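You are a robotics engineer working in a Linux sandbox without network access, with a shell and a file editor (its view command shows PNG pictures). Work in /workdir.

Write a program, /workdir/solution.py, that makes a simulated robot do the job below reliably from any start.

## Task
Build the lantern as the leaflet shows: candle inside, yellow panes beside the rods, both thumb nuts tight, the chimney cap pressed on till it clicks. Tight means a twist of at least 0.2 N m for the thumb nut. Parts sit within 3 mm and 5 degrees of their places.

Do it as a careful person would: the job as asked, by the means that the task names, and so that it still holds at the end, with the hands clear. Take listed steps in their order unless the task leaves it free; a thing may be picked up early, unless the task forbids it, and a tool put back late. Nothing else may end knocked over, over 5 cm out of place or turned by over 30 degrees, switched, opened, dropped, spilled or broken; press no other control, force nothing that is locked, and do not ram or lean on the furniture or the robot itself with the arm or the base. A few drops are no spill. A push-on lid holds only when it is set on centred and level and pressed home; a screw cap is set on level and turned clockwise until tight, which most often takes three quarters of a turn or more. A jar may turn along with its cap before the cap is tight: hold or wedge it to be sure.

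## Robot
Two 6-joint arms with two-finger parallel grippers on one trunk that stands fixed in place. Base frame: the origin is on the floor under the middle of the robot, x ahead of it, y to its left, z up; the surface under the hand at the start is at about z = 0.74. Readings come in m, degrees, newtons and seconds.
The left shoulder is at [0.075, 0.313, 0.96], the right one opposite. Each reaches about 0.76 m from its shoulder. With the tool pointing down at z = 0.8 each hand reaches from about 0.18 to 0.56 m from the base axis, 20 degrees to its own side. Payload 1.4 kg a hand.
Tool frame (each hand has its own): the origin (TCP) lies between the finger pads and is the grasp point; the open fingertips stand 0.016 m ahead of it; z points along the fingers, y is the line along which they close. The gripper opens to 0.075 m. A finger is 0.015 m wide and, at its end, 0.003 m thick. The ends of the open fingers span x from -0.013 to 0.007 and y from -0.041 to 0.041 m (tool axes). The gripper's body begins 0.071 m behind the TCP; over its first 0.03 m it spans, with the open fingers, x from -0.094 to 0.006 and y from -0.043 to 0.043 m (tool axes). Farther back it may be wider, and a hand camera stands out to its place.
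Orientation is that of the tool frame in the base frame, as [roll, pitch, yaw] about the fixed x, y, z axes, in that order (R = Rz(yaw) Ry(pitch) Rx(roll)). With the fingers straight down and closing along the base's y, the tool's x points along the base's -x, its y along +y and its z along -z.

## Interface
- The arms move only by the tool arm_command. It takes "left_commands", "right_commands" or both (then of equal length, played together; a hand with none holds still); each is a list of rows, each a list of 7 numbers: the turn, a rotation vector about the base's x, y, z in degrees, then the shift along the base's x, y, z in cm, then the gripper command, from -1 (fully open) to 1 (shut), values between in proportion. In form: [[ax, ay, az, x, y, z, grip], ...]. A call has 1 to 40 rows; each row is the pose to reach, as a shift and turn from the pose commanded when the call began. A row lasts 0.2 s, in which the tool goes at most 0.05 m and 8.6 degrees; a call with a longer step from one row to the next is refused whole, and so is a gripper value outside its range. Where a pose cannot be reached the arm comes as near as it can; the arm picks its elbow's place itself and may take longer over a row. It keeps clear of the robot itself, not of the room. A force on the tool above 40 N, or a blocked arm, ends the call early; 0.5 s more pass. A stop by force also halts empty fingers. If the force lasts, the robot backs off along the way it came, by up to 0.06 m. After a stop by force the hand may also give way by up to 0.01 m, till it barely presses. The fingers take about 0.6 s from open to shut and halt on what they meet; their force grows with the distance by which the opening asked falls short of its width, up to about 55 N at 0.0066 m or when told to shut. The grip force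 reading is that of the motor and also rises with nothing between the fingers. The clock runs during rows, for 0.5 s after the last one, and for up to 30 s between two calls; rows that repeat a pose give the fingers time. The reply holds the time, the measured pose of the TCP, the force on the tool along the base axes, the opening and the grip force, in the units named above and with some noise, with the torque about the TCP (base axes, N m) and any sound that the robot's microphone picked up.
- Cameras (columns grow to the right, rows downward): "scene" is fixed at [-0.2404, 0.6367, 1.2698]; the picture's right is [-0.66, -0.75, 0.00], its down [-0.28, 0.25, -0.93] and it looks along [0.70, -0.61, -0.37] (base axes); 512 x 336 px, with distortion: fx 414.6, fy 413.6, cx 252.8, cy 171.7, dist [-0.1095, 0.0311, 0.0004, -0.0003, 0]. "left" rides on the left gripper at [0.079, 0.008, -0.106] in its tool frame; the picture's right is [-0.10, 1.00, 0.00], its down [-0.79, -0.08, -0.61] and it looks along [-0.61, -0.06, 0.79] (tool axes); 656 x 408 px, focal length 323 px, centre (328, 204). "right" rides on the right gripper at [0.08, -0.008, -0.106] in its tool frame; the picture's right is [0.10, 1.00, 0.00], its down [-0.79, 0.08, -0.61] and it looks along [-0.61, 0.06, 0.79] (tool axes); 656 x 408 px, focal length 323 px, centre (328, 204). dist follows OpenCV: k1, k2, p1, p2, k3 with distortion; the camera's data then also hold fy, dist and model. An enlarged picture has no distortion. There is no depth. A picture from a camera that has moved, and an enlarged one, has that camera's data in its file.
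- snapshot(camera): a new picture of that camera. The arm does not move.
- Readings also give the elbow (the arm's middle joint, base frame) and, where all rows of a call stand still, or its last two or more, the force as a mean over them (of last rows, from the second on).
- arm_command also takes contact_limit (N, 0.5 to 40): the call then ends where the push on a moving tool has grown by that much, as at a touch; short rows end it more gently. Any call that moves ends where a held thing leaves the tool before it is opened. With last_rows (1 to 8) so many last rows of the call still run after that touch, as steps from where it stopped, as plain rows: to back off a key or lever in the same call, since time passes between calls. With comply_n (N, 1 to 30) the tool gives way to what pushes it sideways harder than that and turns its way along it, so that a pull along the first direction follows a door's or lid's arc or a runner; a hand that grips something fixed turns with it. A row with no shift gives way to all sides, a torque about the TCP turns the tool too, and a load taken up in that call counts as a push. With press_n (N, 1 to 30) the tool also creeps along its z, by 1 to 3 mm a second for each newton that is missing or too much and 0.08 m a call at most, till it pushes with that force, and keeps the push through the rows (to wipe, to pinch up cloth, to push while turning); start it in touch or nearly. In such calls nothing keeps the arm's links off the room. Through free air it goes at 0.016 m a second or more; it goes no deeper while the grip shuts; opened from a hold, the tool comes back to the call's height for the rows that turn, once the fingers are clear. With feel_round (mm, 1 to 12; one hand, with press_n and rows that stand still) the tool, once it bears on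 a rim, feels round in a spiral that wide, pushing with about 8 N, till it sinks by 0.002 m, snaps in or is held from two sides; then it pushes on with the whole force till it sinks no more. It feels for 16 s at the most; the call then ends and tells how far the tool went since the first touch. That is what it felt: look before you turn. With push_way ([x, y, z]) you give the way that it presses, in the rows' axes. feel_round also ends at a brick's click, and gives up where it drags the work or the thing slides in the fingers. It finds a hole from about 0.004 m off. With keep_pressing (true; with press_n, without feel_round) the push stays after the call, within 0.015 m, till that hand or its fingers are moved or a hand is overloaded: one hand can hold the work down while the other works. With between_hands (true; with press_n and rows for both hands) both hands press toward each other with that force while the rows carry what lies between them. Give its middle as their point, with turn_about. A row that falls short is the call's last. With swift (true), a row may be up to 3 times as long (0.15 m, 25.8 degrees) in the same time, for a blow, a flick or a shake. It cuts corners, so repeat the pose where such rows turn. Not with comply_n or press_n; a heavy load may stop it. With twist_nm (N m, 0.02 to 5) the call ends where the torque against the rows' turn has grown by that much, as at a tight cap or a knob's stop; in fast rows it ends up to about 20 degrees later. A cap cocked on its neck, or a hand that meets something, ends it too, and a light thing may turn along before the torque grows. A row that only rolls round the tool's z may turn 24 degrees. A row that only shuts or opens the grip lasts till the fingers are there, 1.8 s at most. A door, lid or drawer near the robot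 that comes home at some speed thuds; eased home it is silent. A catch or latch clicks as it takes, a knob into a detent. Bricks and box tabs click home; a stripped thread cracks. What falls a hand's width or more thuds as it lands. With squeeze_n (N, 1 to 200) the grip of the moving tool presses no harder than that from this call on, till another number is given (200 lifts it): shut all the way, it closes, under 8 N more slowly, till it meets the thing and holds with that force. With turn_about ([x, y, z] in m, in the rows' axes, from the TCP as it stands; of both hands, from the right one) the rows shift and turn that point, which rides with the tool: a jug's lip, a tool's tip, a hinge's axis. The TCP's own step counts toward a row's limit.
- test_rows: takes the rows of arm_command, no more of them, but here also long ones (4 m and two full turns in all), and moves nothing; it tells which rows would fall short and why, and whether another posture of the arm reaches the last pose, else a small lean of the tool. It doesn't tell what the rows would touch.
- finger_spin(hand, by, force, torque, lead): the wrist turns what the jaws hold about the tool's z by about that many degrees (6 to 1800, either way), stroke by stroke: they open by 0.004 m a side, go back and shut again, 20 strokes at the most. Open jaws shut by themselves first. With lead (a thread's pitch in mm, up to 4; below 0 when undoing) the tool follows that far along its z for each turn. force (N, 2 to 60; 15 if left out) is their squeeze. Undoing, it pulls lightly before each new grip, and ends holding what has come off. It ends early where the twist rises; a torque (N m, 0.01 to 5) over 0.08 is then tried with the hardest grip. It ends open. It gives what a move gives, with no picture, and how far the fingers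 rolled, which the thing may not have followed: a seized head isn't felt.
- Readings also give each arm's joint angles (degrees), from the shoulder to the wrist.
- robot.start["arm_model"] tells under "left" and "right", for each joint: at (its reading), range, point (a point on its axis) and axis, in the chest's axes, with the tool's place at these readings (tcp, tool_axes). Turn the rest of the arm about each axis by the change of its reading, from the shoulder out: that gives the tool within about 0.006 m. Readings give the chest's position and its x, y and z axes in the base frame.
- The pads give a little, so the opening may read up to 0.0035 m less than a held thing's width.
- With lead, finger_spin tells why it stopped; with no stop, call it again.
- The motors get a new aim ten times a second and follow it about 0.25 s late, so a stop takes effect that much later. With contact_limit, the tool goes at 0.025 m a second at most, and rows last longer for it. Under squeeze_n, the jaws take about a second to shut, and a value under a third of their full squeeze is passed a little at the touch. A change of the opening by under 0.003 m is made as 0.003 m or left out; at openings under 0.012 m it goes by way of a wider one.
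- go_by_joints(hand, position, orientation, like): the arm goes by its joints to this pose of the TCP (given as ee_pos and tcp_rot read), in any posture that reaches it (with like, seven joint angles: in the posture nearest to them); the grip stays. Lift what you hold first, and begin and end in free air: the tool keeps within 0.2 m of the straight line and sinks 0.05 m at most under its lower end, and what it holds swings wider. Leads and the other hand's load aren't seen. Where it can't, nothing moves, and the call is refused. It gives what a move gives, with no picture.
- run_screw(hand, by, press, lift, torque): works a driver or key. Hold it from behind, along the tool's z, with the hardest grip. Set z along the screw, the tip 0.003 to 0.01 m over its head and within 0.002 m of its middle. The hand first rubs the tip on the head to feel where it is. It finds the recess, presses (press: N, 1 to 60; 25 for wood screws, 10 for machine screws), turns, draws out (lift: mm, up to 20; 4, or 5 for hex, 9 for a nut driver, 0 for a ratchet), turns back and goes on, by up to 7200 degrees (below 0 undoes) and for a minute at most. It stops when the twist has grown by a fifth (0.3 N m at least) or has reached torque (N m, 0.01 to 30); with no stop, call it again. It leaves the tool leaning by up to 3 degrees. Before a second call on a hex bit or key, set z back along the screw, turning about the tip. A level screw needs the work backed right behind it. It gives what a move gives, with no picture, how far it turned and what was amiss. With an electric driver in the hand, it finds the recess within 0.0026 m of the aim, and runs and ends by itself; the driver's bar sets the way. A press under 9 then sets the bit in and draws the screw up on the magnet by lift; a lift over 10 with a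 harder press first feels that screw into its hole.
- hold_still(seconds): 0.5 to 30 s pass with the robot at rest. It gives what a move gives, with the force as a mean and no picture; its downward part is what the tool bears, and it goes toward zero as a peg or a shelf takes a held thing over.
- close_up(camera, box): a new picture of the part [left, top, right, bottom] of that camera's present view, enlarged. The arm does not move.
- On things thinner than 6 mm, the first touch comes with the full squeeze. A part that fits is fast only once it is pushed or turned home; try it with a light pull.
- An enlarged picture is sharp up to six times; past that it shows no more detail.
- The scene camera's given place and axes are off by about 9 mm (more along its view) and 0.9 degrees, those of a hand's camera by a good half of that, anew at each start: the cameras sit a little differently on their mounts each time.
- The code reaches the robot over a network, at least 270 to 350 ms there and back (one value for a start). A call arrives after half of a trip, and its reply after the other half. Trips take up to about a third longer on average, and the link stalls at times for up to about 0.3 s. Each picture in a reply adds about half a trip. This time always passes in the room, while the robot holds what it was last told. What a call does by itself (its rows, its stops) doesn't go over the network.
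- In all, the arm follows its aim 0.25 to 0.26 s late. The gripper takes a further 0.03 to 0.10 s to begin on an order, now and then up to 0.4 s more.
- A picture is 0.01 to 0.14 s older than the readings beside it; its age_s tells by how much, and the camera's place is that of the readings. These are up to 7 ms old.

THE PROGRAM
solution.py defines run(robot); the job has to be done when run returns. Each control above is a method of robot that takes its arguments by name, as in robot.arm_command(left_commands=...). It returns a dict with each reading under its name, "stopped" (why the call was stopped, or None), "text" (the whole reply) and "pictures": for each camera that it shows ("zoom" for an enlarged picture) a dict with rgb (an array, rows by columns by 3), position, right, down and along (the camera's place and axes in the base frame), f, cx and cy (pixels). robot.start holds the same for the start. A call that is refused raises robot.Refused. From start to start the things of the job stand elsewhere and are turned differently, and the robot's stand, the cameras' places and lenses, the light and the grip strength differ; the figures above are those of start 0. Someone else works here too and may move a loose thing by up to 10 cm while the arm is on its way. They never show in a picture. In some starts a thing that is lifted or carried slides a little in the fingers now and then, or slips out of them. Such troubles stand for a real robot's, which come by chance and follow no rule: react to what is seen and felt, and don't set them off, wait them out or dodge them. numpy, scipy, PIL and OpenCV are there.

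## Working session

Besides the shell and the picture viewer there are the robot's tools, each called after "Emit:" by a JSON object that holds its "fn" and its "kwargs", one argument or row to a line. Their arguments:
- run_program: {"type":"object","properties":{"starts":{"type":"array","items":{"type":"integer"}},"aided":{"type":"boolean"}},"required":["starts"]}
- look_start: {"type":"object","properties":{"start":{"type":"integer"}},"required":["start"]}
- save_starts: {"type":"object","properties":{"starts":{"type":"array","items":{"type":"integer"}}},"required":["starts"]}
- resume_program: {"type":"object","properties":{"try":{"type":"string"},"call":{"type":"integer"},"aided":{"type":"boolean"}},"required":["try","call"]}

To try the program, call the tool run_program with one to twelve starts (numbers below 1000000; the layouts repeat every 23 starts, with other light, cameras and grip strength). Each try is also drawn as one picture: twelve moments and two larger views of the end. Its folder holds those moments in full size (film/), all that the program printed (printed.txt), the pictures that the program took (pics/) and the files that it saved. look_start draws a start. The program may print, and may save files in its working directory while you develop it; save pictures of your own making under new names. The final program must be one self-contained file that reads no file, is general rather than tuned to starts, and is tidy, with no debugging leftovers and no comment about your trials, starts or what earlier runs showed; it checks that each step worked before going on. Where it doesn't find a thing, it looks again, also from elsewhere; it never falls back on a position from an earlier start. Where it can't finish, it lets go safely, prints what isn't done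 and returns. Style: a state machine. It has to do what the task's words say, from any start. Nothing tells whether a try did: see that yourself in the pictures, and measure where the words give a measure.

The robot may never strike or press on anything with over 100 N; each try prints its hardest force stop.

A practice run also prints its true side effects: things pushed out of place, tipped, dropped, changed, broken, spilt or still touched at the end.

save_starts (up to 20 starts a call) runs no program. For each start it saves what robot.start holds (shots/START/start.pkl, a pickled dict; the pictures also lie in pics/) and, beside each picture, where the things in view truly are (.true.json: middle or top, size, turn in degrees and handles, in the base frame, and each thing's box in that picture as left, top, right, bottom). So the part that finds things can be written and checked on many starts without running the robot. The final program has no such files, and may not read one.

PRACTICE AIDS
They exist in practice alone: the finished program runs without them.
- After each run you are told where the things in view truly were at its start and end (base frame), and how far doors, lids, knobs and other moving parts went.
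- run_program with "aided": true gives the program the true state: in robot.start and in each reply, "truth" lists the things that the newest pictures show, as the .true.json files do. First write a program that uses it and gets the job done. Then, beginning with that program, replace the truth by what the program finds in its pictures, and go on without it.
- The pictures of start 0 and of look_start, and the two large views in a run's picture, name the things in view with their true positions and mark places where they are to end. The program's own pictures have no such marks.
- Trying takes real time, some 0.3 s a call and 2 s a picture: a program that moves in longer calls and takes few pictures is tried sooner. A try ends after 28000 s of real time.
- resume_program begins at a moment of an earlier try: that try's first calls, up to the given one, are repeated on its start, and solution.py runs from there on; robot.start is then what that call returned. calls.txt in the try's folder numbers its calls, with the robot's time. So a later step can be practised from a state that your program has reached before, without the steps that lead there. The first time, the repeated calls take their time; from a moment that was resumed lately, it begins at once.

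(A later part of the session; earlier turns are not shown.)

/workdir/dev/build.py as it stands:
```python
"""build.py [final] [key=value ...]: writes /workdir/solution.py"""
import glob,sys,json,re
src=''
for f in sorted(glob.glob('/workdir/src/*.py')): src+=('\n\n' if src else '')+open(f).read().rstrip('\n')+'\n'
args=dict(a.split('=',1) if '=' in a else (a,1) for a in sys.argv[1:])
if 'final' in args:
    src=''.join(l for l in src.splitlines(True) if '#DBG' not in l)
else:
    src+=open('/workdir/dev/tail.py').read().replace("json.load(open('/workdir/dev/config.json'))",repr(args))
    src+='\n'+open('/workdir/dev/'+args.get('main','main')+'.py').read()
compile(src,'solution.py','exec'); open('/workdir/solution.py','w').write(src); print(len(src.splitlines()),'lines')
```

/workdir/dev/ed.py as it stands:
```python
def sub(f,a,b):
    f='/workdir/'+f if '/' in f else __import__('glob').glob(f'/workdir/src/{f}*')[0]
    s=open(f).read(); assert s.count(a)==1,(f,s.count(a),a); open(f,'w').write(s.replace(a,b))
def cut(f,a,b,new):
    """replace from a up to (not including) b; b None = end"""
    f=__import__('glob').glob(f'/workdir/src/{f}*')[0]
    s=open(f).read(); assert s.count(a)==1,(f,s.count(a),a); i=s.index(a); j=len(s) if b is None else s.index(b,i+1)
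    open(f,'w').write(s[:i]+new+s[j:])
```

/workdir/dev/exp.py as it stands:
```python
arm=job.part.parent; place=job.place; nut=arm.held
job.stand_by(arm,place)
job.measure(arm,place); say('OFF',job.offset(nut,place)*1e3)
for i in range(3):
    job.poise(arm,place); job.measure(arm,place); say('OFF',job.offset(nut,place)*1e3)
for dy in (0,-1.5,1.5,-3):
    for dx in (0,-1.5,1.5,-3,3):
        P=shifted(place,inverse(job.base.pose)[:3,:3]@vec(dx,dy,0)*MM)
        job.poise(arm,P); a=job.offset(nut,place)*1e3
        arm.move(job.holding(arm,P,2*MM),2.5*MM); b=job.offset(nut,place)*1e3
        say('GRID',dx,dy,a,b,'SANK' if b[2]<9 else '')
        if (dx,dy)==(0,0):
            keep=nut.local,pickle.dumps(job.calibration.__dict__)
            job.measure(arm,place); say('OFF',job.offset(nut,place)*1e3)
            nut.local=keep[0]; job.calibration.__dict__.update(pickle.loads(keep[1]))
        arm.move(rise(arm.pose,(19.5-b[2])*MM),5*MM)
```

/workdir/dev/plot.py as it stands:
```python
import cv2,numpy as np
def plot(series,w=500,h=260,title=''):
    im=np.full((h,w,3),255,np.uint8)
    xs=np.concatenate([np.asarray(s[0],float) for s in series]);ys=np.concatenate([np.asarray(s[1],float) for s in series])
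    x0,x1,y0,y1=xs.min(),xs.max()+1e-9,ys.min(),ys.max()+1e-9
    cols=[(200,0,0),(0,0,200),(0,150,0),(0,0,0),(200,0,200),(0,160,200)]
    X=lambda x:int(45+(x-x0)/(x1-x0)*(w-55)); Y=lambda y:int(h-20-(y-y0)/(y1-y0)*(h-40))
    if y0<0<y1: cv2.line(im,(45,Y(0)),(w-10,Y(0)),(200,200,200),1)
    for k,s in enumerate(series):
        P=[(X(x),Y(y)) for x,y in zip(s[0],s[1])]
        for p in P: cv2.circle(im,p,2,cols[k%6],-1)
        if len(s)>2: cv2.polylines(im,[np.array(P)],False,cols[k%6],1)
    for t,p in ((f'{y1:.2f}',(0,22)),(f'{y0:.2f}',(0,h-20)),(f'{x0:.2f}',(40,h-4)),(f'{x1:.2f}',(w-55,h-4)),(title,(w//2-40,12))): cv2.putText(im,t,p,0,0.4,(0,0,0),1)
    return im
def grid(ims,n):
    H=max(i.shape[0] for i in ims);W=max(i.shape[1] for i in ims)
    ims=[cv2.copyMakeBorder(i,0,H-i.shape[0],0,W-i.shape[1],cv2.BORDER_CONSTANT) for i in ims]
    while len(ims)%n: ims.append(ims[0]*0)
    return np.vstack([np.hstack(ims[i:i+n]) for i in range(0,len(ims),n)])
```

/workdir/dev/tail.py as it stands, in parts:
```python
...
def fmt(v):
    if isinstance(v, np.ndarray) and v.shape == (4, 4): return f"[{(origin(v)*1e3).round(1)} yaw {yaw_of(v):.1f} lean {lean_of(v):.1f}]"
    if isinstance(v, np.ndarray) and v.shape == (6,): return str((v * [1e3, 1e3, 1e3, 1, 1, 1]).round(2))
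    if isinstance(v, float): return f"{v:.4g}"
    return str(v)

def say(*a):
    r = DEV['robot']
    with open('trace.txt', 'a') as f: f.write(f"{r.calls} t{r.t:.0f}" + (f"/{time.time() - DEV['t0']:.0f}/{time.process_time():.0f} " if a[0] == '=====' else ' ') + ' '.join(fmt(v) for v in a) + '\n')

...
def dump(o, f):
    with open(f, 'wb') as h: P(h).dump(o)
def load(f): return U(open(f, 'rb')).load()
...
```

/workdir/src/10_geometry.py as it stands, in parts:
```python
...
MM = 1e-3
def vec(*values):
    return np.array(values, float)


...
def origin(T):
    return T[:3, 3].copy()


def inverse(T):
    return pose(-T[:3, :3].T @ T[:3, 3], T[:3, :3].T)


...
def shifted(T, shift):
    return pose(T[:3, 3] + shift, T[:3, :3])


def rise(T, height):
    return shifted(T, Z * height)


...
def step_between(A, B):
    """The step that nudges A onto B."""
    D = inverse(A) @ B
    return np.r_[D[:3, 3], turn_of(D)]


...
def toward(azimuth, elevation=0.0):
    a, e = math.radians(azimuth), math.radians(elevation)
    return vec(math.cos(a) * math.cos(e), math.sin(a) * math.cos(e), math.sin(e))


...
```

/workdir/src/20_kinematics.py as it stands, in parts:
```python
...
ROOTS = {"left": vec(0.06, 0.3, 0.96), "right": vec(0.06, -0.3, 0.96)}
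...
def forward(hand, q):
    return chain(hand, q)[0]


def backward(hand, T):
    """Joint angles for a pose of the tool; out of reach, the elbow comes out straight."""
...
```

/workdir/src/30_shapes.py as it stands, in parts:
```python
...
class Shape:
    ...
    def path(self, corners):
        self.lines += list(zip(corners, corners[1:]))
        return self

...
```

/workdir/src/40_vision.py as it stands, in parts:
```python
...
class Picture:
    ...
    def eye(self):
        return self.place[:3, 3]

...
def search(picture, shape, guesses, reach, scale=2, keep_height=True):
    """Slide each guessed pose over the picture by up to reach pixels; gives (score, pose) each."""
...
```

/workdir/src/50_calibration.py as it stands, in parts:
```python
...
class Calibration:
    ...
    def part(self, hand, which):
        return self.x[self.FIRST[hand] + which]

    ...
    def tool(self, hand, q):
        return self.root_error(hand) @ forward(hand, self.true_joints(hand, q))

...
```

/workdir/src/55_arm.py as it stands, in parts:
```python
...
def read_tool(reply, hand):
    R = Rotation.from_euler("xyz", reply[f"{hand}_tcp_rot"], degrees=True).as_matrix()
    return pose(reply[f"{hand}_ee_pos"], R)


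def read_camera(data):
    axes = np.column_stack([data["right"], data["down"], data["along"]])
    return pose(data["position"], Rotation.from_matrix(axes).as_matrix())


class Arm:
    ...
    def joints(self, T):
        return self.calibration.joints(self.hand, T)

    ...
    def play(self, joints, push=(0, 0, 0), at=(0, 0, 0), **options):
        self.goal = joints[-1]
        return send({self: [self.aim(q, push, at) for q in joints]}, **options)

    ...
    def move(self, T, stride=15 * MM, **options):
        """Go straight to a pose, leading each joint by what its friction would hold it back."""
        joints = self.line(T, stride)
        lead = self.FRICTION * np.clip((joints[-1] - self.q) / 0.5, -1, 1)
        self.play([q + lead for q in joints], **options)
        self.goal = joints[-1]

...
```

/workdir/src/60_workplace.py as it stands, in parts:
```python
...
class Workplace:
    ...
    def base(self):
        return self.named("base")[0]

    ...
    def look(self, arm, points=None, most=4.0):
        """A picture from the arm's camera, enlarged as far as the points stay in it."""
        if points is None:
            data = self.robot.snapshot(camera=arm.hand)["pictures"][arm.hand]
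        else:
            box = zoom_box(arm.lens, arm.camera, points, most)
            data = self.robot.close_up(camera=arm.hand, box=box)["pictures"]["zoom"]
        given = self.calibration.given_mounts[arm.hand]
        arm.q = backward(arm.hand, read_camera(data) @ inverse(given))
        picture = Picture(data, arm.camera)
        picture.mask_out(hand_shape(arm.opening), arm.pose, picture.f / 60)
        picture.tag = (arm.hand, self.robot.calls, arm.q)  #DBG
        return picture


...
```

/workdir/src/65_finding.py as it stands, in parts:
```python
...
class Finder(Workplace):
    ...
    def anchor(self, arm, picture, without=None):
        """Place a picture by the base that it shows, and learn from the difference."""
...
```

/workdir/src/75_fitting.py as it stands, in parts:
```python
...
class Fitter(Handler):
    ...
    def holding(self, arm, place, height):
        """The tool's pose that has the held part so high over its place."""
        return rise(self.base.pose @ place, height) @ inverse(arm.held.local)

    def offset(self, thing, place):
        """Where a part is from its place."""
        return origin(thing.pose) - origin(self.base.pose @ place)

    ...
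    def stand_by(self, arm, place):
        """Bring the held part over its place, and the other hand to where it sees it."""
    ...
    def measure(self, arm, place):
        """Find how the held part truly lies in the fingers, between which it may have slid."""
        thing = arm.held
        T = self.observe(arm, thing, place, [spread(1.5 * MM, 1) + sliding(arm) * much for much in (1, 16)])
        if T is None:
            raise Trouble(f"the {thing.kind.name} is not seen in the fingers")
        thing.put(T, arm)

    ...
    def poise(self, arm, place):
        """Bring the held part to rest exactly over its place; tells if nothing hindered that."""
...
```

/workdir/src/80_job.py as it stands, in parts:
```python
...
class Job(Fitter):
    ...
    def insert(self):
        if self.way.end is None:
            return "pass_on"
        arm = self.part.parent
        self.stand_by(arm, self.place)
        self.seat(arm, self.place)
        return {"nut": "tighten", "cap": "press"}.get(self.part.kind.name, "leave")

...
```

```bash
cd /workdir; grep -a -o -E "^#[0-9]+ [a-z_]+|right_ee_pos: [^|]*|right_tcp_rot: [^|]*|right_joint angles: [^|]*" runs/055_start305/replies.txt | tr '\n' ' ' | sed 's/#/\n#/g' | tail -16; echo; cd dev; cat > t1.py <<'E'
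from base import *
j=load('/workdir/runs/054_start305/ck/378.pkl')
for f in sorted(glob.glob('/workdir/runs/055_start305/dbg/*anchor.pkl')):
    d=load(f); p=d[1][0]
    if p.tag[0]=='right': print(p.tag[1], fmt(forward('right',p.tag[2])), p.tag[2].round(2), fmt(j.calibration.tool('right',p.tag[2])))
E
python3 t1.py; sed -n 1,139p ../src/50_calibration.py
```

```text
#382 close_up 
#383 arm_command right_ee_pos: [0.2617, 0.0736, 0.9121]  right_tcp_rot: [-178.3, 0.8, -36.8]  right_joint angles: [67.3, 35.7, 0.0, 73.0, 69.5, 89.7, -75.9] 
#384 close_up 
#385 close_up 
#386 arm_command right_ee_pos: [0.2636, 0.0719, 0.9144]  right_tcp_rot: [-178.4, 0.3, -36.9]  right_joint angles: [67.2, 35.7, 0.0, 72.5, 70.2, 90.2, -75.9] 
#387 arm_command right_ee_pos: [0.2618, 0.074, 0.9107]  right_tcp_rot: [-178.1, 0.4, -36.5]  right_joint angles: [67.4, 35.7, 0.0, 73.4, 69.0, 90.1, -76.0] 
#388 arm_command right_ee_pos: [0.2639, 0.0731, 0.9157]  right_tcp_rot: [-178.1, 0.5, -37.1]  right_joint angles: [67.1, 35.6, 0.0, 72.3, 70.0, 90.0, -75.8] 
#389 close_up 
#390 close_up 
#391 arm_command right_ee_pos: [0.2611, 0.0735, 0.9125]  right_tcp_rot: [-178.1, 0.3, -36.8]  right_joint angles: [67.5, 35.6, 0.0, 73.1, 69.4, 90.2, -75.7] 
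#392 arm_command right_ee_pos: [0.2617, 0.073, 0.9126]  right_tcp_rot: [-178.1, 0.5, -36.9]  right_joint angles: [67.4, 35.5, 0.0, 73.2, 69.3, 90.0, -75.7] 
#393 close_up 
#394 close_up 
#395 arm_command right_ee_pos: [0.263, 0.0726, 0.9139]  right_tcp_rot: [-178.1, 0.4, -36.9]  right_joint angles: [67.2, 35.5, 0.0, 72.9, 69.6, 90.1, -75.9] 
#396 arm_command right_ee_pos: [0.2637, 0.074, 0.9086]  right_tcp_rot: [-177.3, 0.5, -36.8]  right_joint angles: [67.2, 35.1, 0.0, 74.7, 67.4, 90.2, -75.9] 
#397 close_up 
382 [[264.5  71.8 925.1] yaw -37.2 lean 178.0] [66.97 35.3  70.72 72.   -0.02 75.84] [[270.5  66.8 921.5] yaw -36.5 lean 179.5]
385 [[262.1  75.5 911.9] yaw -36.8 lean 178.0] [67.33 36.1  72.38 69.56  0.29 75.85] [[268.2  70.3 908.3] yaw -36.1 lean 179.6]
390 [[264.1  75.1 915.8] yaw -37.1 lean 177.8] [67.19 35.93 71.83 70.06 -0.03 75.73] [[270.1  69.9 912.1] yaw -36.4 lean 179.3]
394 [[262.3  75.2 912.6] yaw -36.8 lean 177.9] [67.44 35.84 72.7  69.31 -0.08 75.73] [[268.4  69.9 908.9] yaw -36.2 lean 179.3]
# ---------------------------------------------------------------- self-calibration


class Calibration:
    """A Kalman filter that learns from pictures of the fingers and of the lantern's base
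    where each tool and camera truly is for given readings, and where the base stands."""

    OFFSET, FLEX, LOCAL, ROOT, MOUNT = (np.arange(6) + 6 * k for k in range(5))
    FIRST, PLACE = {"left": 0, "right": 30}, np.arange(60, 63)
    MEAN = np.r_[np.zeros(6), 0, 1.2, -1, 8, 13, 3, np.zeros(10), -1.1, np.zeros(7)]
    LOCAL_DOUBT = vec(0.06, 0.1, 0.1, 0.15, 0.15, 0.15)
    DOUBT = np.r_[0.15, 0.8, 0.8, 2.5, 2, 2, 0.1, 1, 2, 4, 3, 6, LOCAL_DOUBT,
                  12 * MM, 2 * MM, 3 * MM, 0.1, 0.4, 0.3, 4 * MM, 3 * MM, 5 * MM, 0.35, 0.35, 0.35]
    BACKLASH = vec(0.12, 0.04, 0.04, 0.05, 0.05, 0.05)
    HAND_CENTRE = vec(-0.04, 0, -0.12)

    def __init__(self, given_mounts):
        self.given_mounts = given_mounts
        self.x = np.r_[self.MEAN, self.MEAN, 0, 0, 0]
        self.cov = np.diag(np.r_[self.DOUBT, self.DOUBT, 0, 0, 0] ** 2)
        self.last_seen = {hand: np.zeros(6) for hand in ROOTS}

    def part(self, hand, which):
        return self.x[self.FIRST[hand] + which]

    def nearness(self, hand, q):
        """How much of the error seen in the last picture is still there in this posture."""
        return math.exp(-np.abs(q - self.last_seen[hand]).max() / 40)

    def levers(self, hand, q):
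        return joint_torques(hand, q, -Z, self.HAND_CENTRE)

    def true_joints(self, hand, q):
        return (q + self.part(hand, self.OFFSET) + self.part(hand, self.FLEX) * self.levers(hand, q)
                + self.part(hand, self.LOCAL) * self.nearness(hand, q))

    def root_error(self, hand):
        return nudged(pose(ROOTS[hand]), self.part(hand, self.ROOT)) @ pose(-ROOTS[hand])

    def tool(self, hand, q):
        return self.root_error(hand) @ forward(hand, self.true_joints(hand, q))

    def joints(self, hand, T):
        """The readings at which the tool truly has the pose T."""
        wanted = q = backward(hand, inverse(self.root_error(hand)) @ T)
        for _ in range(2):
            q = wanted - (self.true_joints(hand, q) - q)
        return q

    def mount(self, hand):
        return nudged(self.given_mounts[hand], self.part(hand, self.MOUNT))

    def camera(self, hand, q):
        return self.tool(hand, q) @ self.mount(hand)

    @property
    def pose(self):
        """Where the base stands."""
        x, y, yaw = self.x[self.PLACE]
        return flat_pose(x, y, TABLE, yaw)

    def place_base(self, T, shift=0.03, angle=10.0):
        """Start afresh with the base somewhere near T."""
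        self.x[self.PLACE] = T[0, 3], T[1, 3], yaw_of(T)
        self.cov[self.PLACE], self.cov[:, self.PLACE] = 0, 0
        self.cov[self.PLACE, self.PLACE] = np.square([shift, shift, angle])

    def learn(self, model, noise):
        """An iterated update; model gives the residual and its rates for the present state."""
        start = self.x.copy()
        for _ in range(3):
            residual, H = model()
            gain = self.cov @ H.T @ np.linalg.inv(H @ self.cov @ H.T + noise)
            self.x = start + gain @ (residual + H @ (self.x - start))
        rest = np.eye(len(start)) - gain @ H
        self.cov = rest @ self.cov @ rest.T + gain @ noise @ gain.T

    def see_fingers(self, hand, seen, info):
        """seen is the tool's pose in its camera's frame."""
        def model():
            mount, H = self.mount(hand), np.zeros((6, len(self.x)))
            H[:, self.FIRST[hand] + self.MOUNT] = -frame_rates(mount, np.eye(4))
            return step_between(inverse(mount), seen), H
        self.learn(model, covariance(info) + spread(0.2 * MM, 0.2))

    def rates(self, hand, q, T):
        """How the pose at which a camera sees T, taken to ride on the base, changes with the
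        state; and the covariance that backlash adds."""
        first, H = self.FIRST[hand], np.zeros((6, len(self.x)))
        _, points, axes = chain(hand, self.true_joints(hand, q))
        joints = -turn_rates(points, axes, T)
        H[:, first + self.OFFSET] = joints
        H[:, first + self.FLEX] = joints * self.levers(hand, q)
        H[:, first + self.LOCAL] = joints * self.nearness(hand, q)
        H[:, first + self.ROOT] = -frame_rates(pose(ROOTS[hand]), T)
        H[:, first + self.MOUNT] = -frame_rates(self.camera(hand, q), T)
        H[:, self.PLACE] = frame_rates(pose(origin(self.pose)), T)[:, [0, 1, 5]]
        return H, joints * self.BACKLASH ** 2 @ joints.T

    def doubt(self, hand, q, T):
        """The covariance of the pose at which a camera will see T."""
        H, backlash = self.rates(hand, q, T)
        return 2 * (H @ self.cov @ H.T + backlash) + spread(1 * MM, 0.25)

    def see_base(self, hand, q, seen, info):
        """seen is the base's pose in the camera's frame."""
        def model():
            residual = step_between(self.pose, self.camera(hand, q) @ seen)
            return residual, self.rates(hand, q, self.pose)[0]
        local, kept = self.FIRST[hand] + self.LOCAL, self.nearness(hand, q)
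        self.x[local] *= kept
        self.cov[local] *= kept
        self.cov[:, local] *= kept
        self.cov[local, local] += (1 - kept ** 2) * self.LOCAL_DOUBT ** 2
        self.cov[self.PLACE, self.PLACE] += np.square([0.1 * MM, 0.1 * MM, 0.05])
        self.last_seen[hand] = q
        H, backlash = self.rates(hand, q, self.pose)
        noise = covariance(info) + backlash + spread(0.25 * MM, 0.06)
        residual = model()[0]
        surprise = residual @ np.linalg.solve(H @ self.cov @ H.T + noise, residual)
        self.learn(model, noise * max(1, surprise / 12) ** 2)
        return surprise  #DBG


def covariance(info):
    return np.linalg.inv(info + np.linalg.inv(spread(0.05, 20)))


def turn_rates(points, axes, T):
    """The step of T for one degree about each of the axes, which pass through the points."""
    shifts = np.radians(np.cross(axes, origin(T) - points))
    return np.hstack([shifts @ T[:3, :3], axes @ T[:3, :3]]).T


def frame_rates(frame, T):
    """The step of T when it rides on a frame that makes a unit step."""
    axes = frame[:3, :3].T
    shifts = np.vstack([(axes @ T[:3, :3]).T, np.zeros((3, 3))])
    return np.hstack([shifts, turn_rates(np.tile(origin(frame), (3, 1)), axes, T)])Traceback (most recent call last):
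  File "/workdir/dev/t1.py", line 4, in <module>
    d=load(f); p=d[1][0]
  File "tail", line 52, in load
    nv=6*len(views); x=np.zeros(nv+len(names))
                ^^^^^^^^^^^^^^^^^^^^^^^
EOFError: Ran out of input
```

```bash
cd /workdir/dev; cat > t1.py <<'E'
from base import *
import re
def study(d,hand,every=12):
    R={};last=None
    for l in open(d+'/replies.txt',errors='ignore'):
        m=re.match(r'#(\d+) (\w+)',l)
        if not m: continue
        a=re.search(hand+r'_ee_pos: \[([^\]]*)\]',l); b=re.search(hand+r'_tcp_rot: \[([^\]]*)\]',l)
        if a: last=read_tool({hand+'_ee_pos':eval('['+a[1]+']'),hand+'_tcp_rot':eval('['+b[1]+']')},hand)
        R[int(m[1])]=last
    out=[]
    for f in sorted(glob.glob(d+'/dbg/*anchor.pkl'),key=lambda f:int(f.split('/')[-1].split('_')[0]))[::every]:
        p=load(f)[1][0]
        if p.tag[0]==hand and R.get(p.tag[1]) is not None:
            A=R[p.tag[1]];B=forward(hand,p.tag[2]); s=step_between(A,B)
            print(p.tag[1],'tool frame',(s[:3]*1e3).round(1),s[3:].round(2),'base',((origin(B)-origin(A))*1e3).round(1),p.tag[2].round(0))
if __name__=='__main__':
  for s in sys.argv[1:]:
    for h in ('right','left'): print(s,h); study('/workdir/runs/'+s,h,13 if '305' in s else 7)
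E
python3 t1.py 054_start305 054_start301
```

```text
054_start305 right
7 tool frame [-1.  -0.3 -0.1] [ 0.12 -0.01  0.02] base [0.9 0.3 0.5] [35. 29. 70. 57.  0. -1.]
230 tool frame [-0.9 -0.2  0.7] [0.11 0.   0.  ] base [ 0.7  0.9 -0.3] [ 20. -15. 122.  66.  36.  30.]
320 tool frame [-1.8 -1.1  0.5] [ 0.06 -0.06 -0.03] base [0.9 1.8 0.8] [ 25.  -8. 105.  68.  38.  65.]
382 tool frame [-0.6 -1.8  0.2] [ 0.22 -0.05  0.06] base [ 0.6  1.7 -0.1] [67. 35. 71. 72. -0. 76.]
505 tool frame [-0.7 -1.8  0.3] [ 0.23 -0.02 -0.02] base [ 0.4  1.9 -0.1] [65. 34. 77. 64.  8. 79.]
627 tool frame [-0.9 -1.9  0. ] [ 0.18  0.   -0.07] base [0.4 2.1 0.2] [63. 33. 78. 64. 10. 80.]
752 tool frame [-1.  -1.7  0.1] [ 0.19 -0.   -0.06] base [0.2 1.9 0.2] [61. 33. 77. 65. 15. 81.]
054_start305 left
126 tool frame [ 0.2 -0.5  0. ] [ 0.01 -0.04 -0.07] base [-0.4 -0.4  0.1] [-17. -15. 139.  31. -24.   4.]
168 tool frame [ 0.2 -0.4  0.1] [0.12 0.02 0.  ] base [-0.4  0.1 -0.2] [-63.  26.  98.  37.  -8. -17.]
274 tool frame [ 0.6 -0.6  0.3] [ 0.1   0.04 -0.03] base [-0.7  0.4 -0.4] [-61.  16.  92.  58.  -7. -18.]
445 tool frame [ 0.2 -0.4  0. ] [-0.   -0.02 -0.07] base [-0.3 -0.3  0.1] [ 13. -18. 122.  67. -41. -31.]
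570 tool frame [ 0.2 -0.3 -0. ] [ 0.06 -0.05 -0.03] base [-0.3 -0.2  0.1] [  4. -17. 113.  70. -32. -22.]
695 tool frame [ 0.4 -0.3  0. ] [ 0.07  0.01 -0.03] base [-0.5 -0.2 -0.1] [  1. -18. 127.  51. -38. -15.]
993 tool frame [ 0.4 -0.5 -0.1] [0.11 0.05 0.  ] base [-0.7  0.  -0.1] [-55. -18. 125.  41.  -1.   2.]
054_start301 right
9 tool frame [-0.7 -0.1 -0.1] [0.1  0.02 0.09] base [0.5 0.3 0.4] [36. 38. 47. 71.  0. -1.]
88 tool frame [-0.4 -0.2  0. ] [0.01 0.1  0.02] base [ 0.4 -0.  -0. ] [ 51.  34.  99.  43.   1. -34.]
114 tool frame [-0.8 -0.8  0.8] [ 0.07  0.09 -0.03] base [1.  1.  0.1] [ -7. -14. 143.  44.  47.  82.]
165 tool frame [-0.7 -0.3  0.7] [0.09 0.03 0.01] base [ 0.6  0.7 -0.4] [ -2. -18. 125.  78.  35.  54.]
228 tool frame [-0.4  0.2  0.4] [ 0.04  0.04 -0.  ] base [ 0.4  0.5 -0.1] [ 21. -15.  91.  81.  24.  -6.]
274 tool frame [-0.6  0.4  0.5] [-0.02  0.08  0.02] base [ 0.4  0.8 -0. ] [ -3. -11. 112.  66.  32.  30.]
376 tool frame [-1.1 -1.6 -0.3] [ 0.19  0.21 -0.06] base [0.3 1.8 0.5] [66. 37. 72. 65.  1. 71.]
552 tool frame [-1.  -0.4  0.5] [0.1  0.04 0.  ] base [ 0.8  0.9 -0. ] [ 53.  -4. 104.  59.   4.  10.]
689 tool frame [-1.3 -0.9  0.4] [0.18 0.03 0.05] base [ 0.5  1.5 -0.2] [60. 22. 83. 69.  1. 47.]
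054_start301 left
24 tool frame [-0.1  0.2  0.9] [ 0.01  0.19 -0.06] base [ 0.4 -0.1 -0.8] [-42.  40.  50.  75.   9. -41.]
137 tool frame [-0.2  0.   0.2] [0.02 0.02 0.02] base [ 0.3 -0.1 -0.2] [-45.  29.  93.  47.   4.  30.]
200 tool frame [-0.  -0.6 -0.2] [-0.02  0.03  0.01] base [-0.2 -0.6  0.2] [-54.  12. 113.  44.   5.  40.]
249 tool frame [ 0.7 -0.   0.5] [ 0.05  0.22 -0.1 ] base [ 0.1  0.6 -0.7] [-64.  17.  90.  62.  -8. -40.]
295 tool frame [-0.3 -0.4 -0.5] [ 0.02 -0.04  0.03] base [ 0.1 -0.4  0.6] [-50.  18. 101.  51.   5.  36.]
333 tool frame [-0.  -0.1  0.6] [-0.02  0.12  0.02] base [ 0.1 -0.3 -0.6] [-60. -17.  97.  74.   1.   2.]
414 tool frame [-0.2 -0.3  0.2] [-0.07  0.03  0.05] base [ 0.  -0.4  0.1] [ 13. -16. 120.  63. -41. -34.]
664 tool frame [-0.1 -0.3  0.5] [-0.03  0.07  0.07] base [-0.  -0.5 -0.4] [-59. -20. 125.  39.   1.   0.]
723 tool frame [-0.2 -0.1  0.1] [0.07 0.04 0.13] base [ 0.2 -0.2  0.1] [  1.  -8. 114.  73. -64. -17.]
```

```bash
cd /workdir/dev; cat > t2.py <<'E'
from base import *
import re
rows=[]
for d in sorted(glob.glob('/workdir/runs/054_*'))[:5]:
    R={};last={};src={}
    for l in open(d+'/replies.txt',errors='ignore'):
        m=re.match(r'#(\d+) (\w+) ?(\{[^}]*\})?',l)
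        if not m: continue
        for hand in ROOTS:
            a=re.search(hand+r'_ee_pos: \[([^\]]*)\]',l); b=re.search(hand+r'_tcp_rot: \[([^\]]*)\]',l)
            if a and hand+'_commands' in (m[3] or ''): last[hand]=read_tool({hand+'_ee_pos':eval('['+a[1]+']'),hand+'_tcp_rot':eval('['+b[1]+']')},hand)
        R[int(m[1])]=dict(last)
    for f in sorted(glob.glob(d+'/dbg/*.pkl'),key=lambda f:int(f.split('/')[-1].split('_')[0])):
        if not re.search('anchor|refresh',f): continue
        p=load(f)[1][0]; hand,k,q=p.tag
        if hand in R.get(k,{}):
            A=R[k][hand]; rows.append((d[-3:],hand,k,A,forward(hand,q),q))
pickle.dump(rows,open('/workdir/tmp/diffs.pkl','wb'))
E
python3 t2.py; cat > t3.py <<'E'
from base import *
rows=pickle.load(open('/workdir/tmp/diffs.pkl','rb'))
for s in sorted({r[0] for r in rows}):
  for h in ROOTS:
    rs=[r for r in rows if r[:2]==(s,h)]
    D=np.array([origin(r[4])-origin(r[3]) for r in rs])*1e3
    out=[s,h,len(rs),'rms',np.sqrt((D**2).mean(0)).round(2),'max',np.abs(D).max(0).round(1)]
    # constant in base + constant in tool
    X=np.vstack([np.hstack([np.eye(3),r[3][:3,:3]]) for r in rs]); c=np.linalg.lstsq(X,D.ravel(),rcond=None)[0]; out+=['b+t',c.round(1),(D.ravel()-X@c).std().round(2)]
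    # joint offsets
    X=np.vstack([np.hstack([np.array([origin(forward(h,r[5]+np.eye(6)[i]*.01))-origin(r[4]) for i in range(6)]).T*1e5,np.eye(3),r[3][:3,:3]]) for r in rs]); c=np.linalg.lstsq(X,D.ravel(),rcond=1e-3)[0]; out+=['joints',c.round(2),(D.ravel()-X@c).std().round(2)]
    print(*out)
E
python3 t3.py
```

```text
301 left 76 rms [0.3  0.36 0.47] max [0.9 1.  1. ] b+t [ 0.1  0.  -0.3 -0.1 -0.2  0.1] 0.31 joints [ 0.04 -0.06  0.04 -0.02 -0.07  0.07  0.02 -0.05 -0.55 -0.08 -0.09  0.09] 0.3
301 right 68 rms [0.66 1.24 0.44] max [1.7 2.6 1.3] b+t [-0.2  0.8  0.6 -0.3 -0.9  0.6] 0.38 joints [-0.09  0.02  0.01  0.01  0.13  0.44 -0.25  1.1   0.41 -0.32 -0.58  0.23] 0.37
302 left 63 rms [0.43 0.51 0.38] max [1.5 1.8 1.8] b+t [ 0.   0.1 -0.   0.1  0.4  0.1] 0.34 joints [ 0.01 -0.01  0.03 -0.11  0.04 -0.15 -0.24  0.14  0.25  0.26  0.2   0.28] 0.34
302 right 55 rms [0.44 0.7  0.34] max [1.  2.3 0.9] b+t [-0.3  0.5  0.1 -0.2 -0.6  0.3] 0.35 joints [ 0.01  0.    0.01  0.04  0.07  0.31 -0.04  0.48  0.02 -0.23 -0.4   0.15] 0.35
303 left 66 rms [0.37 0.33 0.36] max [1.3 1.1 1.2] b+t [ 0.  -0.1  0.6  0.3  0.2  0.7] 0.31 joints [ 0.01  0.01 -0.02 -0.01 -0.07 -0.11  0.    0.06  0.6   0.39  0.14  0.76] 0.3
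303 right 58 rms [0.81 0.54 0.44] max [1.7 1.4 0.9] b+t [-0.2 -1.   0.3 -0.1  0.8  0.3] 0.32 joints [-0.13 -0.04 -0.02  0.07  0.16 -0.35 -0.27 -0.56 -0.3  -0.14  0.45  0.02] 0.3
304 left 69 rms [0.41 0.4  0.37] max [1.1 1.  1.1] b+t [-0.2 -0.1 -0.4 -0.4  0.1 -0.3] 0.36 joints [ 0.08  0.04 -0.07 -0.   -0.16 -0.01 -0.4  -0.02 -0.48 -0.26  0.01 -0.28] 0.34
304 right 61 rms [0.46 0.72 0.73] max [1.5 1.7 2.2] b+t [-0.4  0.3  0.3 -0.5 -0.2  0.6] 0.52 joints [-0.    0.07  0.01 -0.05 -0.04  0.1  -0.53  0.31  0.68 -0.43 -0.13  0.49] 0.51
305 left 103 rms [0.6  0.69 0.49] max [1.4 1.5 1.6] b+t [-0.   0.1  0.3  0.5 -0.4  0.4] 0.5 joints [-0.09 -0.09 -0.02 -0.08  0.06  0.19 -0.04  0.72  0.52  0.81 -0.25  1.18] 0.48
305 right 98 rms [0.68 1.57 0.38] max [1.6 2.6 1.3] b+t [-0.   1.1  0.6 -0.2 -1.   0.4] 0.28 joints [-0.02 -0.01  0.02 -0.08  0.11  0.5  -0.04  0.91  0.68 -0.01 -0.65  0.49] 0.27
```

```bash
cd /workdir; cat > /tmp/e.py <<'E'
import sys; sys.path.insert(0,'/workdir/dev')
from ed import *
sub('60', '''        given = self.calibration.given_mounts[arm.hand]
        arm.q = backward(arm.hand, read_camera(data) @ inverse(given))
''', '')
E
python3 /tmp/e.py; sed -i 's/\bP=shifted/PP=shifted/; s/poise(arm,P)/poise(arm,PP)/; s/holding(arm,P,/holding(arm,PP,/' dev/exp.py; sed -i 's/for dy in (0,-1.5,1.5,-3)/for dy in (0,-1.5,1.5)/' dev/exp.py; python3 dev/build.py ck=054_start305/ck/378 do=exp state=done
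```

```text
2795 lines
```

Emit:
{"fn": "resume_program", "kwargs": {
  "try": "054_start305",
  "call": 378
}}

```text
start 305: the program ran to its end; ended at 1030 s after 69 calls; force stops 0; side effects: lamp nut is still touched; picture: runs/056_start305/film.png
truly, at the start (base frame, m): lantern base middle [0.489, -0.001, 0.813], turned -61.0 degrees; grooved post middle [0.608, 0.204, 0.812], turned -88.0 degrees; grooved post middle [0.562, 0.202, 0.812], turned -88.0 degrees; grooved post middle [0.516, 0.201, 0.812], turned -88.0 degrees; grooved post middle [0.47, 0.199, 0.812], turned -88.0 degrees; red glass pane middle [0.602, 0.31, 0.802], turned -88.0 degrees; red glass pane middle [0.556, 0.308, 0.802], turned -88.0 degrees; yellow glass pane middle [0.514, 0.307, 0.802], turned -88.0 degrees; yellow glass pane middle [0.468, 0.305, 0.802], turned -88.0 degrees; pillar candle middle [0.394, -0.208, 0.77], turned 93.0 degrees; lantern roof middle [0.653, -0.309, 0.781], turned 152.0 degrees; thumb nut middle [0.388, -0.264, 0.747], turned 54.0 degrees; thumb nut middle [0.485, -0.287, 0.757], turned 90.0 degrees; chimney cap middle [0.464, -0.413, 0.752], turned -77.0 degrees; teal t-shirt middle [0.503, 0.539, 0.772], its own corners (two of the hem, then the upper outer ends) [[0.424, 0.535, 0.741], [0.496, 0.543, 0.741], [0.552, 0.441, 0.741], [0.448, 0.616, 0.741]], the middle of its top edge [0.587, 0.516, 0.745], 20% lying open; square parts board middle [0.56, -0.26, 0.745], turned -90.0 degrees
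truly, at the end (base frame, m): lantern base middle [0.28, -0.015, 0.813], turned -81.0 degrees; grooved post middle [0.223, 0.027, 0.808], turned -171.0 degrees; grooved post middle [0.321, 0.042, 0.808], turned -172.0 degrees; grooved post middle [0.237, -0.072, 0.808], turned -171.0 degrees; grooved post middle [0.336, -0.057, 0.808], turned -172.0 degrees; red glass pane middle [0.23, -0.022, 0.816], turned 99.0 degrees; yellow glass pane middle [0.272, 0.035, 0.816], turned -171.0 degrees; yellow glass pane middle [0.287, -0.065, 0.816], turned -171.0 degrees; lantern roof middle [0.279, -0.014, 0.901], turned -82.0 degrees; thumb nut middle [0.269, 0.067, 0.901], turned -178.0 degrees; thumb nut middle [0.485, -0.287, 0.757], turned 90.0 degrees; chimney cap middle [0.464, -0.413, 0.752], turned -77.0 degrees; pane stand middle [0.537, 0.268, 0.757], turned -88.0 degrees; teal t-shirt middle [0.503, 0.539, 0.772], its own corners (two of the hem, then the upper outer ends) [[0.424, 0.535, 0.741], [0.496, 0.543, 0.741], [0.552, 0.441, 0.741], [0.448, 0.616, 0.741]], the middle of its top edge [0.587, 0.516, 0.745], 20% lying open
```

```bash
cd /workdir; grep -a -E "OFF|GRID|poised" runs/056_start305/trace.txt | cut -c1-120
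```

```text
382 t882 OFF [ 2.8887 -1.4461 28.7565]
383 t887 poised [-0.0609 -0.4018  0.6487]
385 t887 OFF [-0.4513 -0.3701 16.6659]
386 t891 poised [ 0.0806 -0.1311  0.0504]
388 t891 OFF [ 0.1113 -0.0125 16.3166]
389 t896 poised [-0.6464  0.4595 -2.0943]
390 t899 poised [ 0.6983 -0.6056  0.1278]
391 t902 poised [ 0.6415 -0.7994  1.0269]
393 t902 OFF [ 0.8684 -0.9114 17.6715]
394 t906 poised [ 0.6707 -1.5296  0.1799]
395 t910 poised [-0.3507 -0.2805  0.3502]
396 t912 GRID 0 0 [-0.3507 -0.2805 16.8502] [ 0.2993  0.5408 11.5485] 
398 t912 OFF [-0.5081  0.6653 12.1985]
400 t918 poised [0.287  0.6228 0.0299]
401 t920 GRID -1.5 0 [-1.213   0.6228 16.5299] [-0.346  -0.4075 11.5523] 
403 t924 poised [-0.3246 -0.004   1.0603]
404 t926 GRID 1.5 0 [ 1.1754 -0.004  17.5603] [ 2.2317  0.7584 11.6124] 
406 t931 poised [ 0.1446  0.048  -0.1588]
407 t933 GRID -3 0 [-2.8554  0.048  16.3412] [-2.5345  0.29   11.5084] 
409 t938 poised [0.165  0.2147 0.8369]
410 t940 GRID 3 0 [ 3.165   0.2147 17.3369] [ 3.6625 -0.2685 11.57  ] 
412 t945 poised [ 0.1332  0.2635 -0.121 ]
413 t947 GRID 0 -1.5 [ 0.1332 -1.2365 16.379 ] [ 0.7686 -0.164   5.9694] SANK
415 t952 poised [ 0.1023 -0.1123 -0.5379]
416 t954 GRID -1.5 -1.5 [-1.3977 -1.6123 15.9621] [-1.3744 -2.1577 11.3601] 
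418 t959 poised [ 0.0974 -0.199  -0.5262]
419 t961 GRID 1.5 -1.5 [ 1.5974 -1.699  15.9738] [ 1.0875 -1.1402 11.3569] 
421 t966 poised [ 0.5435 -0.0175  0.5663]
422 t968 GRID -3 -1.5 [-2.4565 -1.5175 17.0663] [-3.4857 -1.1148 11.7283] 
424 t973 poised [-1.0572  0.6925  1.3403]
425 t976 poised [ 0.912  -0.3181 -1.5001]
426 t979 poised [ 0.3273 -0.4424 -0.9965]
427 t981 GRID 3 -1.5 [ 3.3273 -1.9424 15.5035] [ 3.4208 -1.6516 11.5849] 
429 t986 poised [-0.4614 -0.3396 -0.9516]
430 t988 GRID 0 1.5 [-0.4614  1.1604 15.5484] [ 0.2846  1.2193 11.5368] 
432 t993 poised [ 0.319  -0.7602 -0.9566]
433 t996 poised [-0.0464  0.4511 -1.1794]
434 t998 GRID -1.5 1.5 [-1.5464  1.9511 15.3206] [-1.4568  1.5364 11.3132] 
436 t1003 poised [ 0.2853 -0.4142  0.353 ]
437 t1005 GRID 1.5 1.5 [ 1.7853  1.0858 16.853 ] [ 2.253   1.9712 11.4168] 
439 t1010 poised [-0.5925 -0.6066 -2.2597]
440 t1012 poised [0.098  1.0047 0.9962]
441 t1016 poised [-0.2938  0.0897  1.8208]
442 t1018 GRID -3 1.5 [-3.2938  1.5897 18.3208] [-2.4171  1.7459 11.4761] 
444 t1022 poised [1.3799 0.0569 1.4172]
445 t1026 poised [-0.4212  0.1999 -1.5599]
446 t1028 GRID 3 1.5 [ 2.5788  1.6999 14.9401] [ 3.1596  1.5011 11.5294] 
```

```bash
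cd /workdir; cat > dev/exp.py <<'E'
arm=job.part.parent; place=job.place; nut=arm.held
job.stand_by(arm,place)
job.measure(arm,place); job.poise(arm,place); job.measure(arm,place); say('OFF',job.offset(nut,place)*1e3)
def spiral(r0,r1,n,step):
    def f(T): arm.play([arm.joints(shifted(T,toward(k*step)*r*MM)) for k,r in enumerate(np.linspace(r0,r1,n))])
    return f
def rosette(r,n):
    def f(T): arm.play([arm.joints(shifted(T,toward(k*27+180*k)*r*MM)) for k in range(n) for _ in range(2)])
    return f
for dx,dy in ((-0.6,0.6),(2,0.4),(-0.8,-1.6),(0.6,1.6),(1.8,-1.8),(-1.8,0)):
    for nm,f in (('s2-5',spiral(2,5,40,36)),('s1-4',spiral(1,4,40,36)),('ros4',rosette(4.5,14))):
        PP=shifted(place,inverse(job.base.pose)[:3,:3]@vec(dx,dy,0)*MM)
        job.poise(arm,PP)
        arm.move(job.holding(arm,PP,2*MM),2.5*MM); a=job.offset(nut,place)*1e3
        if a[2]>9: f(job.holding(arm,PP,6*MM)); arm.move(job.holding(arm,PP,2*MM),3*MM)
        b=job.offset(nut,place)*1e3
        say('GRID',nm,a.round(1),b.round(1),'direct' if a[2]<9 else 'SANK' if b[2]<9 else '')
        arm.move(rise(arm.pose,(19.5-b[2])*MM),5*MM)
    job.measure(arm,place)
E
python3 dev/build.py ck=054_start305/ck/378 do=exp state=done
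```

```text
2795 lines
```

Emit:
{"fn": "resume_program", "kwargs": {
  "try": "054_start305",
  "call": 378
}}

```text
start 305: the program ran to its end; ended at 1009 s after 46 calls; force stops 0; side effects: none; picture: runs/057_start305/film.png
truly, at the start (base frame, m): lantern base middle [0.489, -0.001, 0.813], turned -61.0 degrees; grooved post middle [0.608, 0.204, 0.812], turned -88.0 degrees; grooved post middle [0.562, 0.202, 0.812], turned -88.0 degrees; grooved post middle [0.516, 0.201, 0.812], turned -88.0 degrees; grooved post middle [0.47, 0.199, 0.812], turned -88.0 degrees; red glass pane middle [0.602, 0.31, 0.802], turned -88.0 degrees; red glass pane middle [0.556, 0.308, 0.802], turned -88.0 degrees; yellow glass pane middle [0.514, 0.307, 0.802], turned -88.0 degrees; yellow glass pane middle [0.468, 0.305, 0.802], turned -88.0 degrees; pillar candle middle [0.394, -0.208, 0.77], turned 93.0 degrees; lantern roof middle [0.653, -0.309, 0.781], turned 152.0 degrees; thumb nut middle [0.388, -0.264, 0.747], turned 54.0 degrees; thumb nut middle [0.485, -0.287, 0.757], turned 90.0 degrees; chimney cap middle [0.464, -0.413, 0.752], turned -77.0 degrees; teal t-shirt middle [0.503, 0.539, 0.772], its own corners (two of the hem, then the upper outer ends) [[0.424, 0.535, 0.741], [0.496, 0.543, 0.741], [0.552, 0.441, 0.741], [0.448, 0.616, 0.741]], the middle of its top edge [0.587, 0.516, 0.745], 20% lying open; square parts board middle [0.56, -0.26, 0.745], turned -90.0 degrees
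truly, at the end (base frame, m): lantern base middle [0.278, -0.012, 0.813], turned -81.0 degrees; grooved post middle [0.22, 0.03, 0.808], turned -171.0 degrees; grooved post middle [0.319, 0.046, 0.808], turned -171.0 degrees; grooved post middle [0.236, -0.069, 0.808], turned -171.0 degrees; grooved post middle [0.335, -0.053, 0.808], turned -171.0 degrees; red glass pane middle [0.228, -0.02, 0.816], turned 99.0 degrees; yellow glass pane middle [0.269, 0.038, 0.816], turned -170.0 degrees; yellow glass pane middle [0.286, -0.061, 0.816], turned -170.0 degrees; lantern roof middle [0.277, -0.011, 0.901], turned -81.0 degrees; thumb nut middle [0.265, 0.067, 0.888], turned 166.0 degrees; thumb nut middle [0.485, -0.287, 0.757], turned 90.0 degrees; chimney cap middle [0.464, -0.413, 0.752], turned -77.0 degrees; pane stand middle [0.537, 0.268, 0.757], turned -88.0 degrees; teal t-shirt middle [0.503, 0.539, 0.772], its own corners (two of the hem, then the upper outer ends) [[0.424, 0.535, 0.741], [0.496, 0.543, 0.741], [0.552, 0.441, 0.741], [0.448, 0.616, 0.741]], the middle of its top edge [0.587, 0.516, 0.745], 20% lying open
```

```bash
cd /workdir; grep -a -E "OFF|GRID|Error" runs/057_start305/trace.txt | cut -c1-120
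```

```text
385 t887 OFF [-0.4209 -0.2801 15.9476]
389 t904 GRID s2-5 [ 0.2  0.1 12.1] [-0.2  0.1  5.8] SANK
395 t924 GRID s1-4 [-0.7  0.1 11.6] [-0.3  0.2  5.8] SANK
401 t938 GRID ros4 [-0.2  0.2  8.5] [-0.2  0.2  8.5] direct
411 t966 GRID s2-5 [-0.3  1.6 10. ] [-0.6  1.2 11.6] 
418 t989 GRID s1-4 [ 0.3  3.2 11.8] [ 0.3  3.3 12. ] 
```

```bash
cd /workdir; cut -c1-170 runs/057_start305/trace.txt | grep -a -v anchor | tail -34
```

```text
385 t887 OFF [-0.4209 -0.2801 15.9476]
386 t891 poised [ 0.0026 -0.4603 -2.3537]
389 t904 GRID s2-5 [ 0.2  0.1 12.1] [-0.2  0.1  5.8] SANK
391 t909 poised [ 0.8965 -0.0051  1.4154]
392 t912 poised [-0.5524  0.1451  0.8128]
395 t924 GRID s1-4 [-0.7  0.1 11.6] [-0.3  0.2  5.8] SANK
398 t930 poised [ 0.1851 -1.1877 -9.186 ]
399 t933 poised [-0.0025 -1.2261 -8.6732]
400 t936 poised [-0.1206 -1.5706 -8.2859]
401 t938 GRID ros4 [-0.2  0.2  8.5] [-0.2  0.2  8.5] direct
404 t940 observe nut share 0.94 n 54 [[270.7  64.1 882. ] yaw 128.9 lean 1.6] [-0.47 -3.18 -3.55  0.18  0.38 -0.  ]  
406 t947 poised [-2.3424  0.4856 -9.5653]
407 t950 poised [-3.6043 -1.2244 -5.3511]
408 t953 poised [-2.9318 -2.4416 -2.8243]
411 t966 GRID s2-5 [-0.3  1.6 10. ] [-0.6  1.2 11.6] 
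413 t971 poised [-4.252  -4.4843  3.1968]
414 t974 poised [-3.7319 -1.9045  0.5517]
415 t977 poised [-2.4042 -0.1913 -1.3702]
418 t989 GRID s1-4 [ 0.3  3.2 11.8] [ 0.3  3.3 12. ] 
420 t994 poised [-0.8801  0.0614  0.2244]
421 t997 poised [-0.0426  1.1713 -0.7831]
422 t1000 poised [-0.2072  1.3798 -0.5785]
424 t1009 Traceback (most recent call last):
  File "solution.py", line 2741, in run
    if 'do' in CONFIG: exec(open(f"/workdir/dev/{CONFIG['do']}.py").read(), globals(), globals().update(job=job, robot=robot) or globals())
                       ~~~~^^^^^^^^^^^^^^^^^^^^^^^^^^^^^^^^^^^^^^^^^^^^^^^^^^^^^^^^^^^^^^^^^^^^^^^^^^^^^^^^^^^^^^^^^^^^^^^^^^^^^^^^^^^^^^^^
  File "<string>", line 15, in <module>
  File "<string>", line 8, in f
  File "solution.py", line 1089, in play
    return send({self: [self.aim(q, push, at) for q in joints]}, **options)
  File "solution.py", line 1157, in send
    raise Trouble(stopped)
<run_path>.Trouble: stopped in row 25 (right hand): the held thing left the tool; the commanded pose is now the measured one
```

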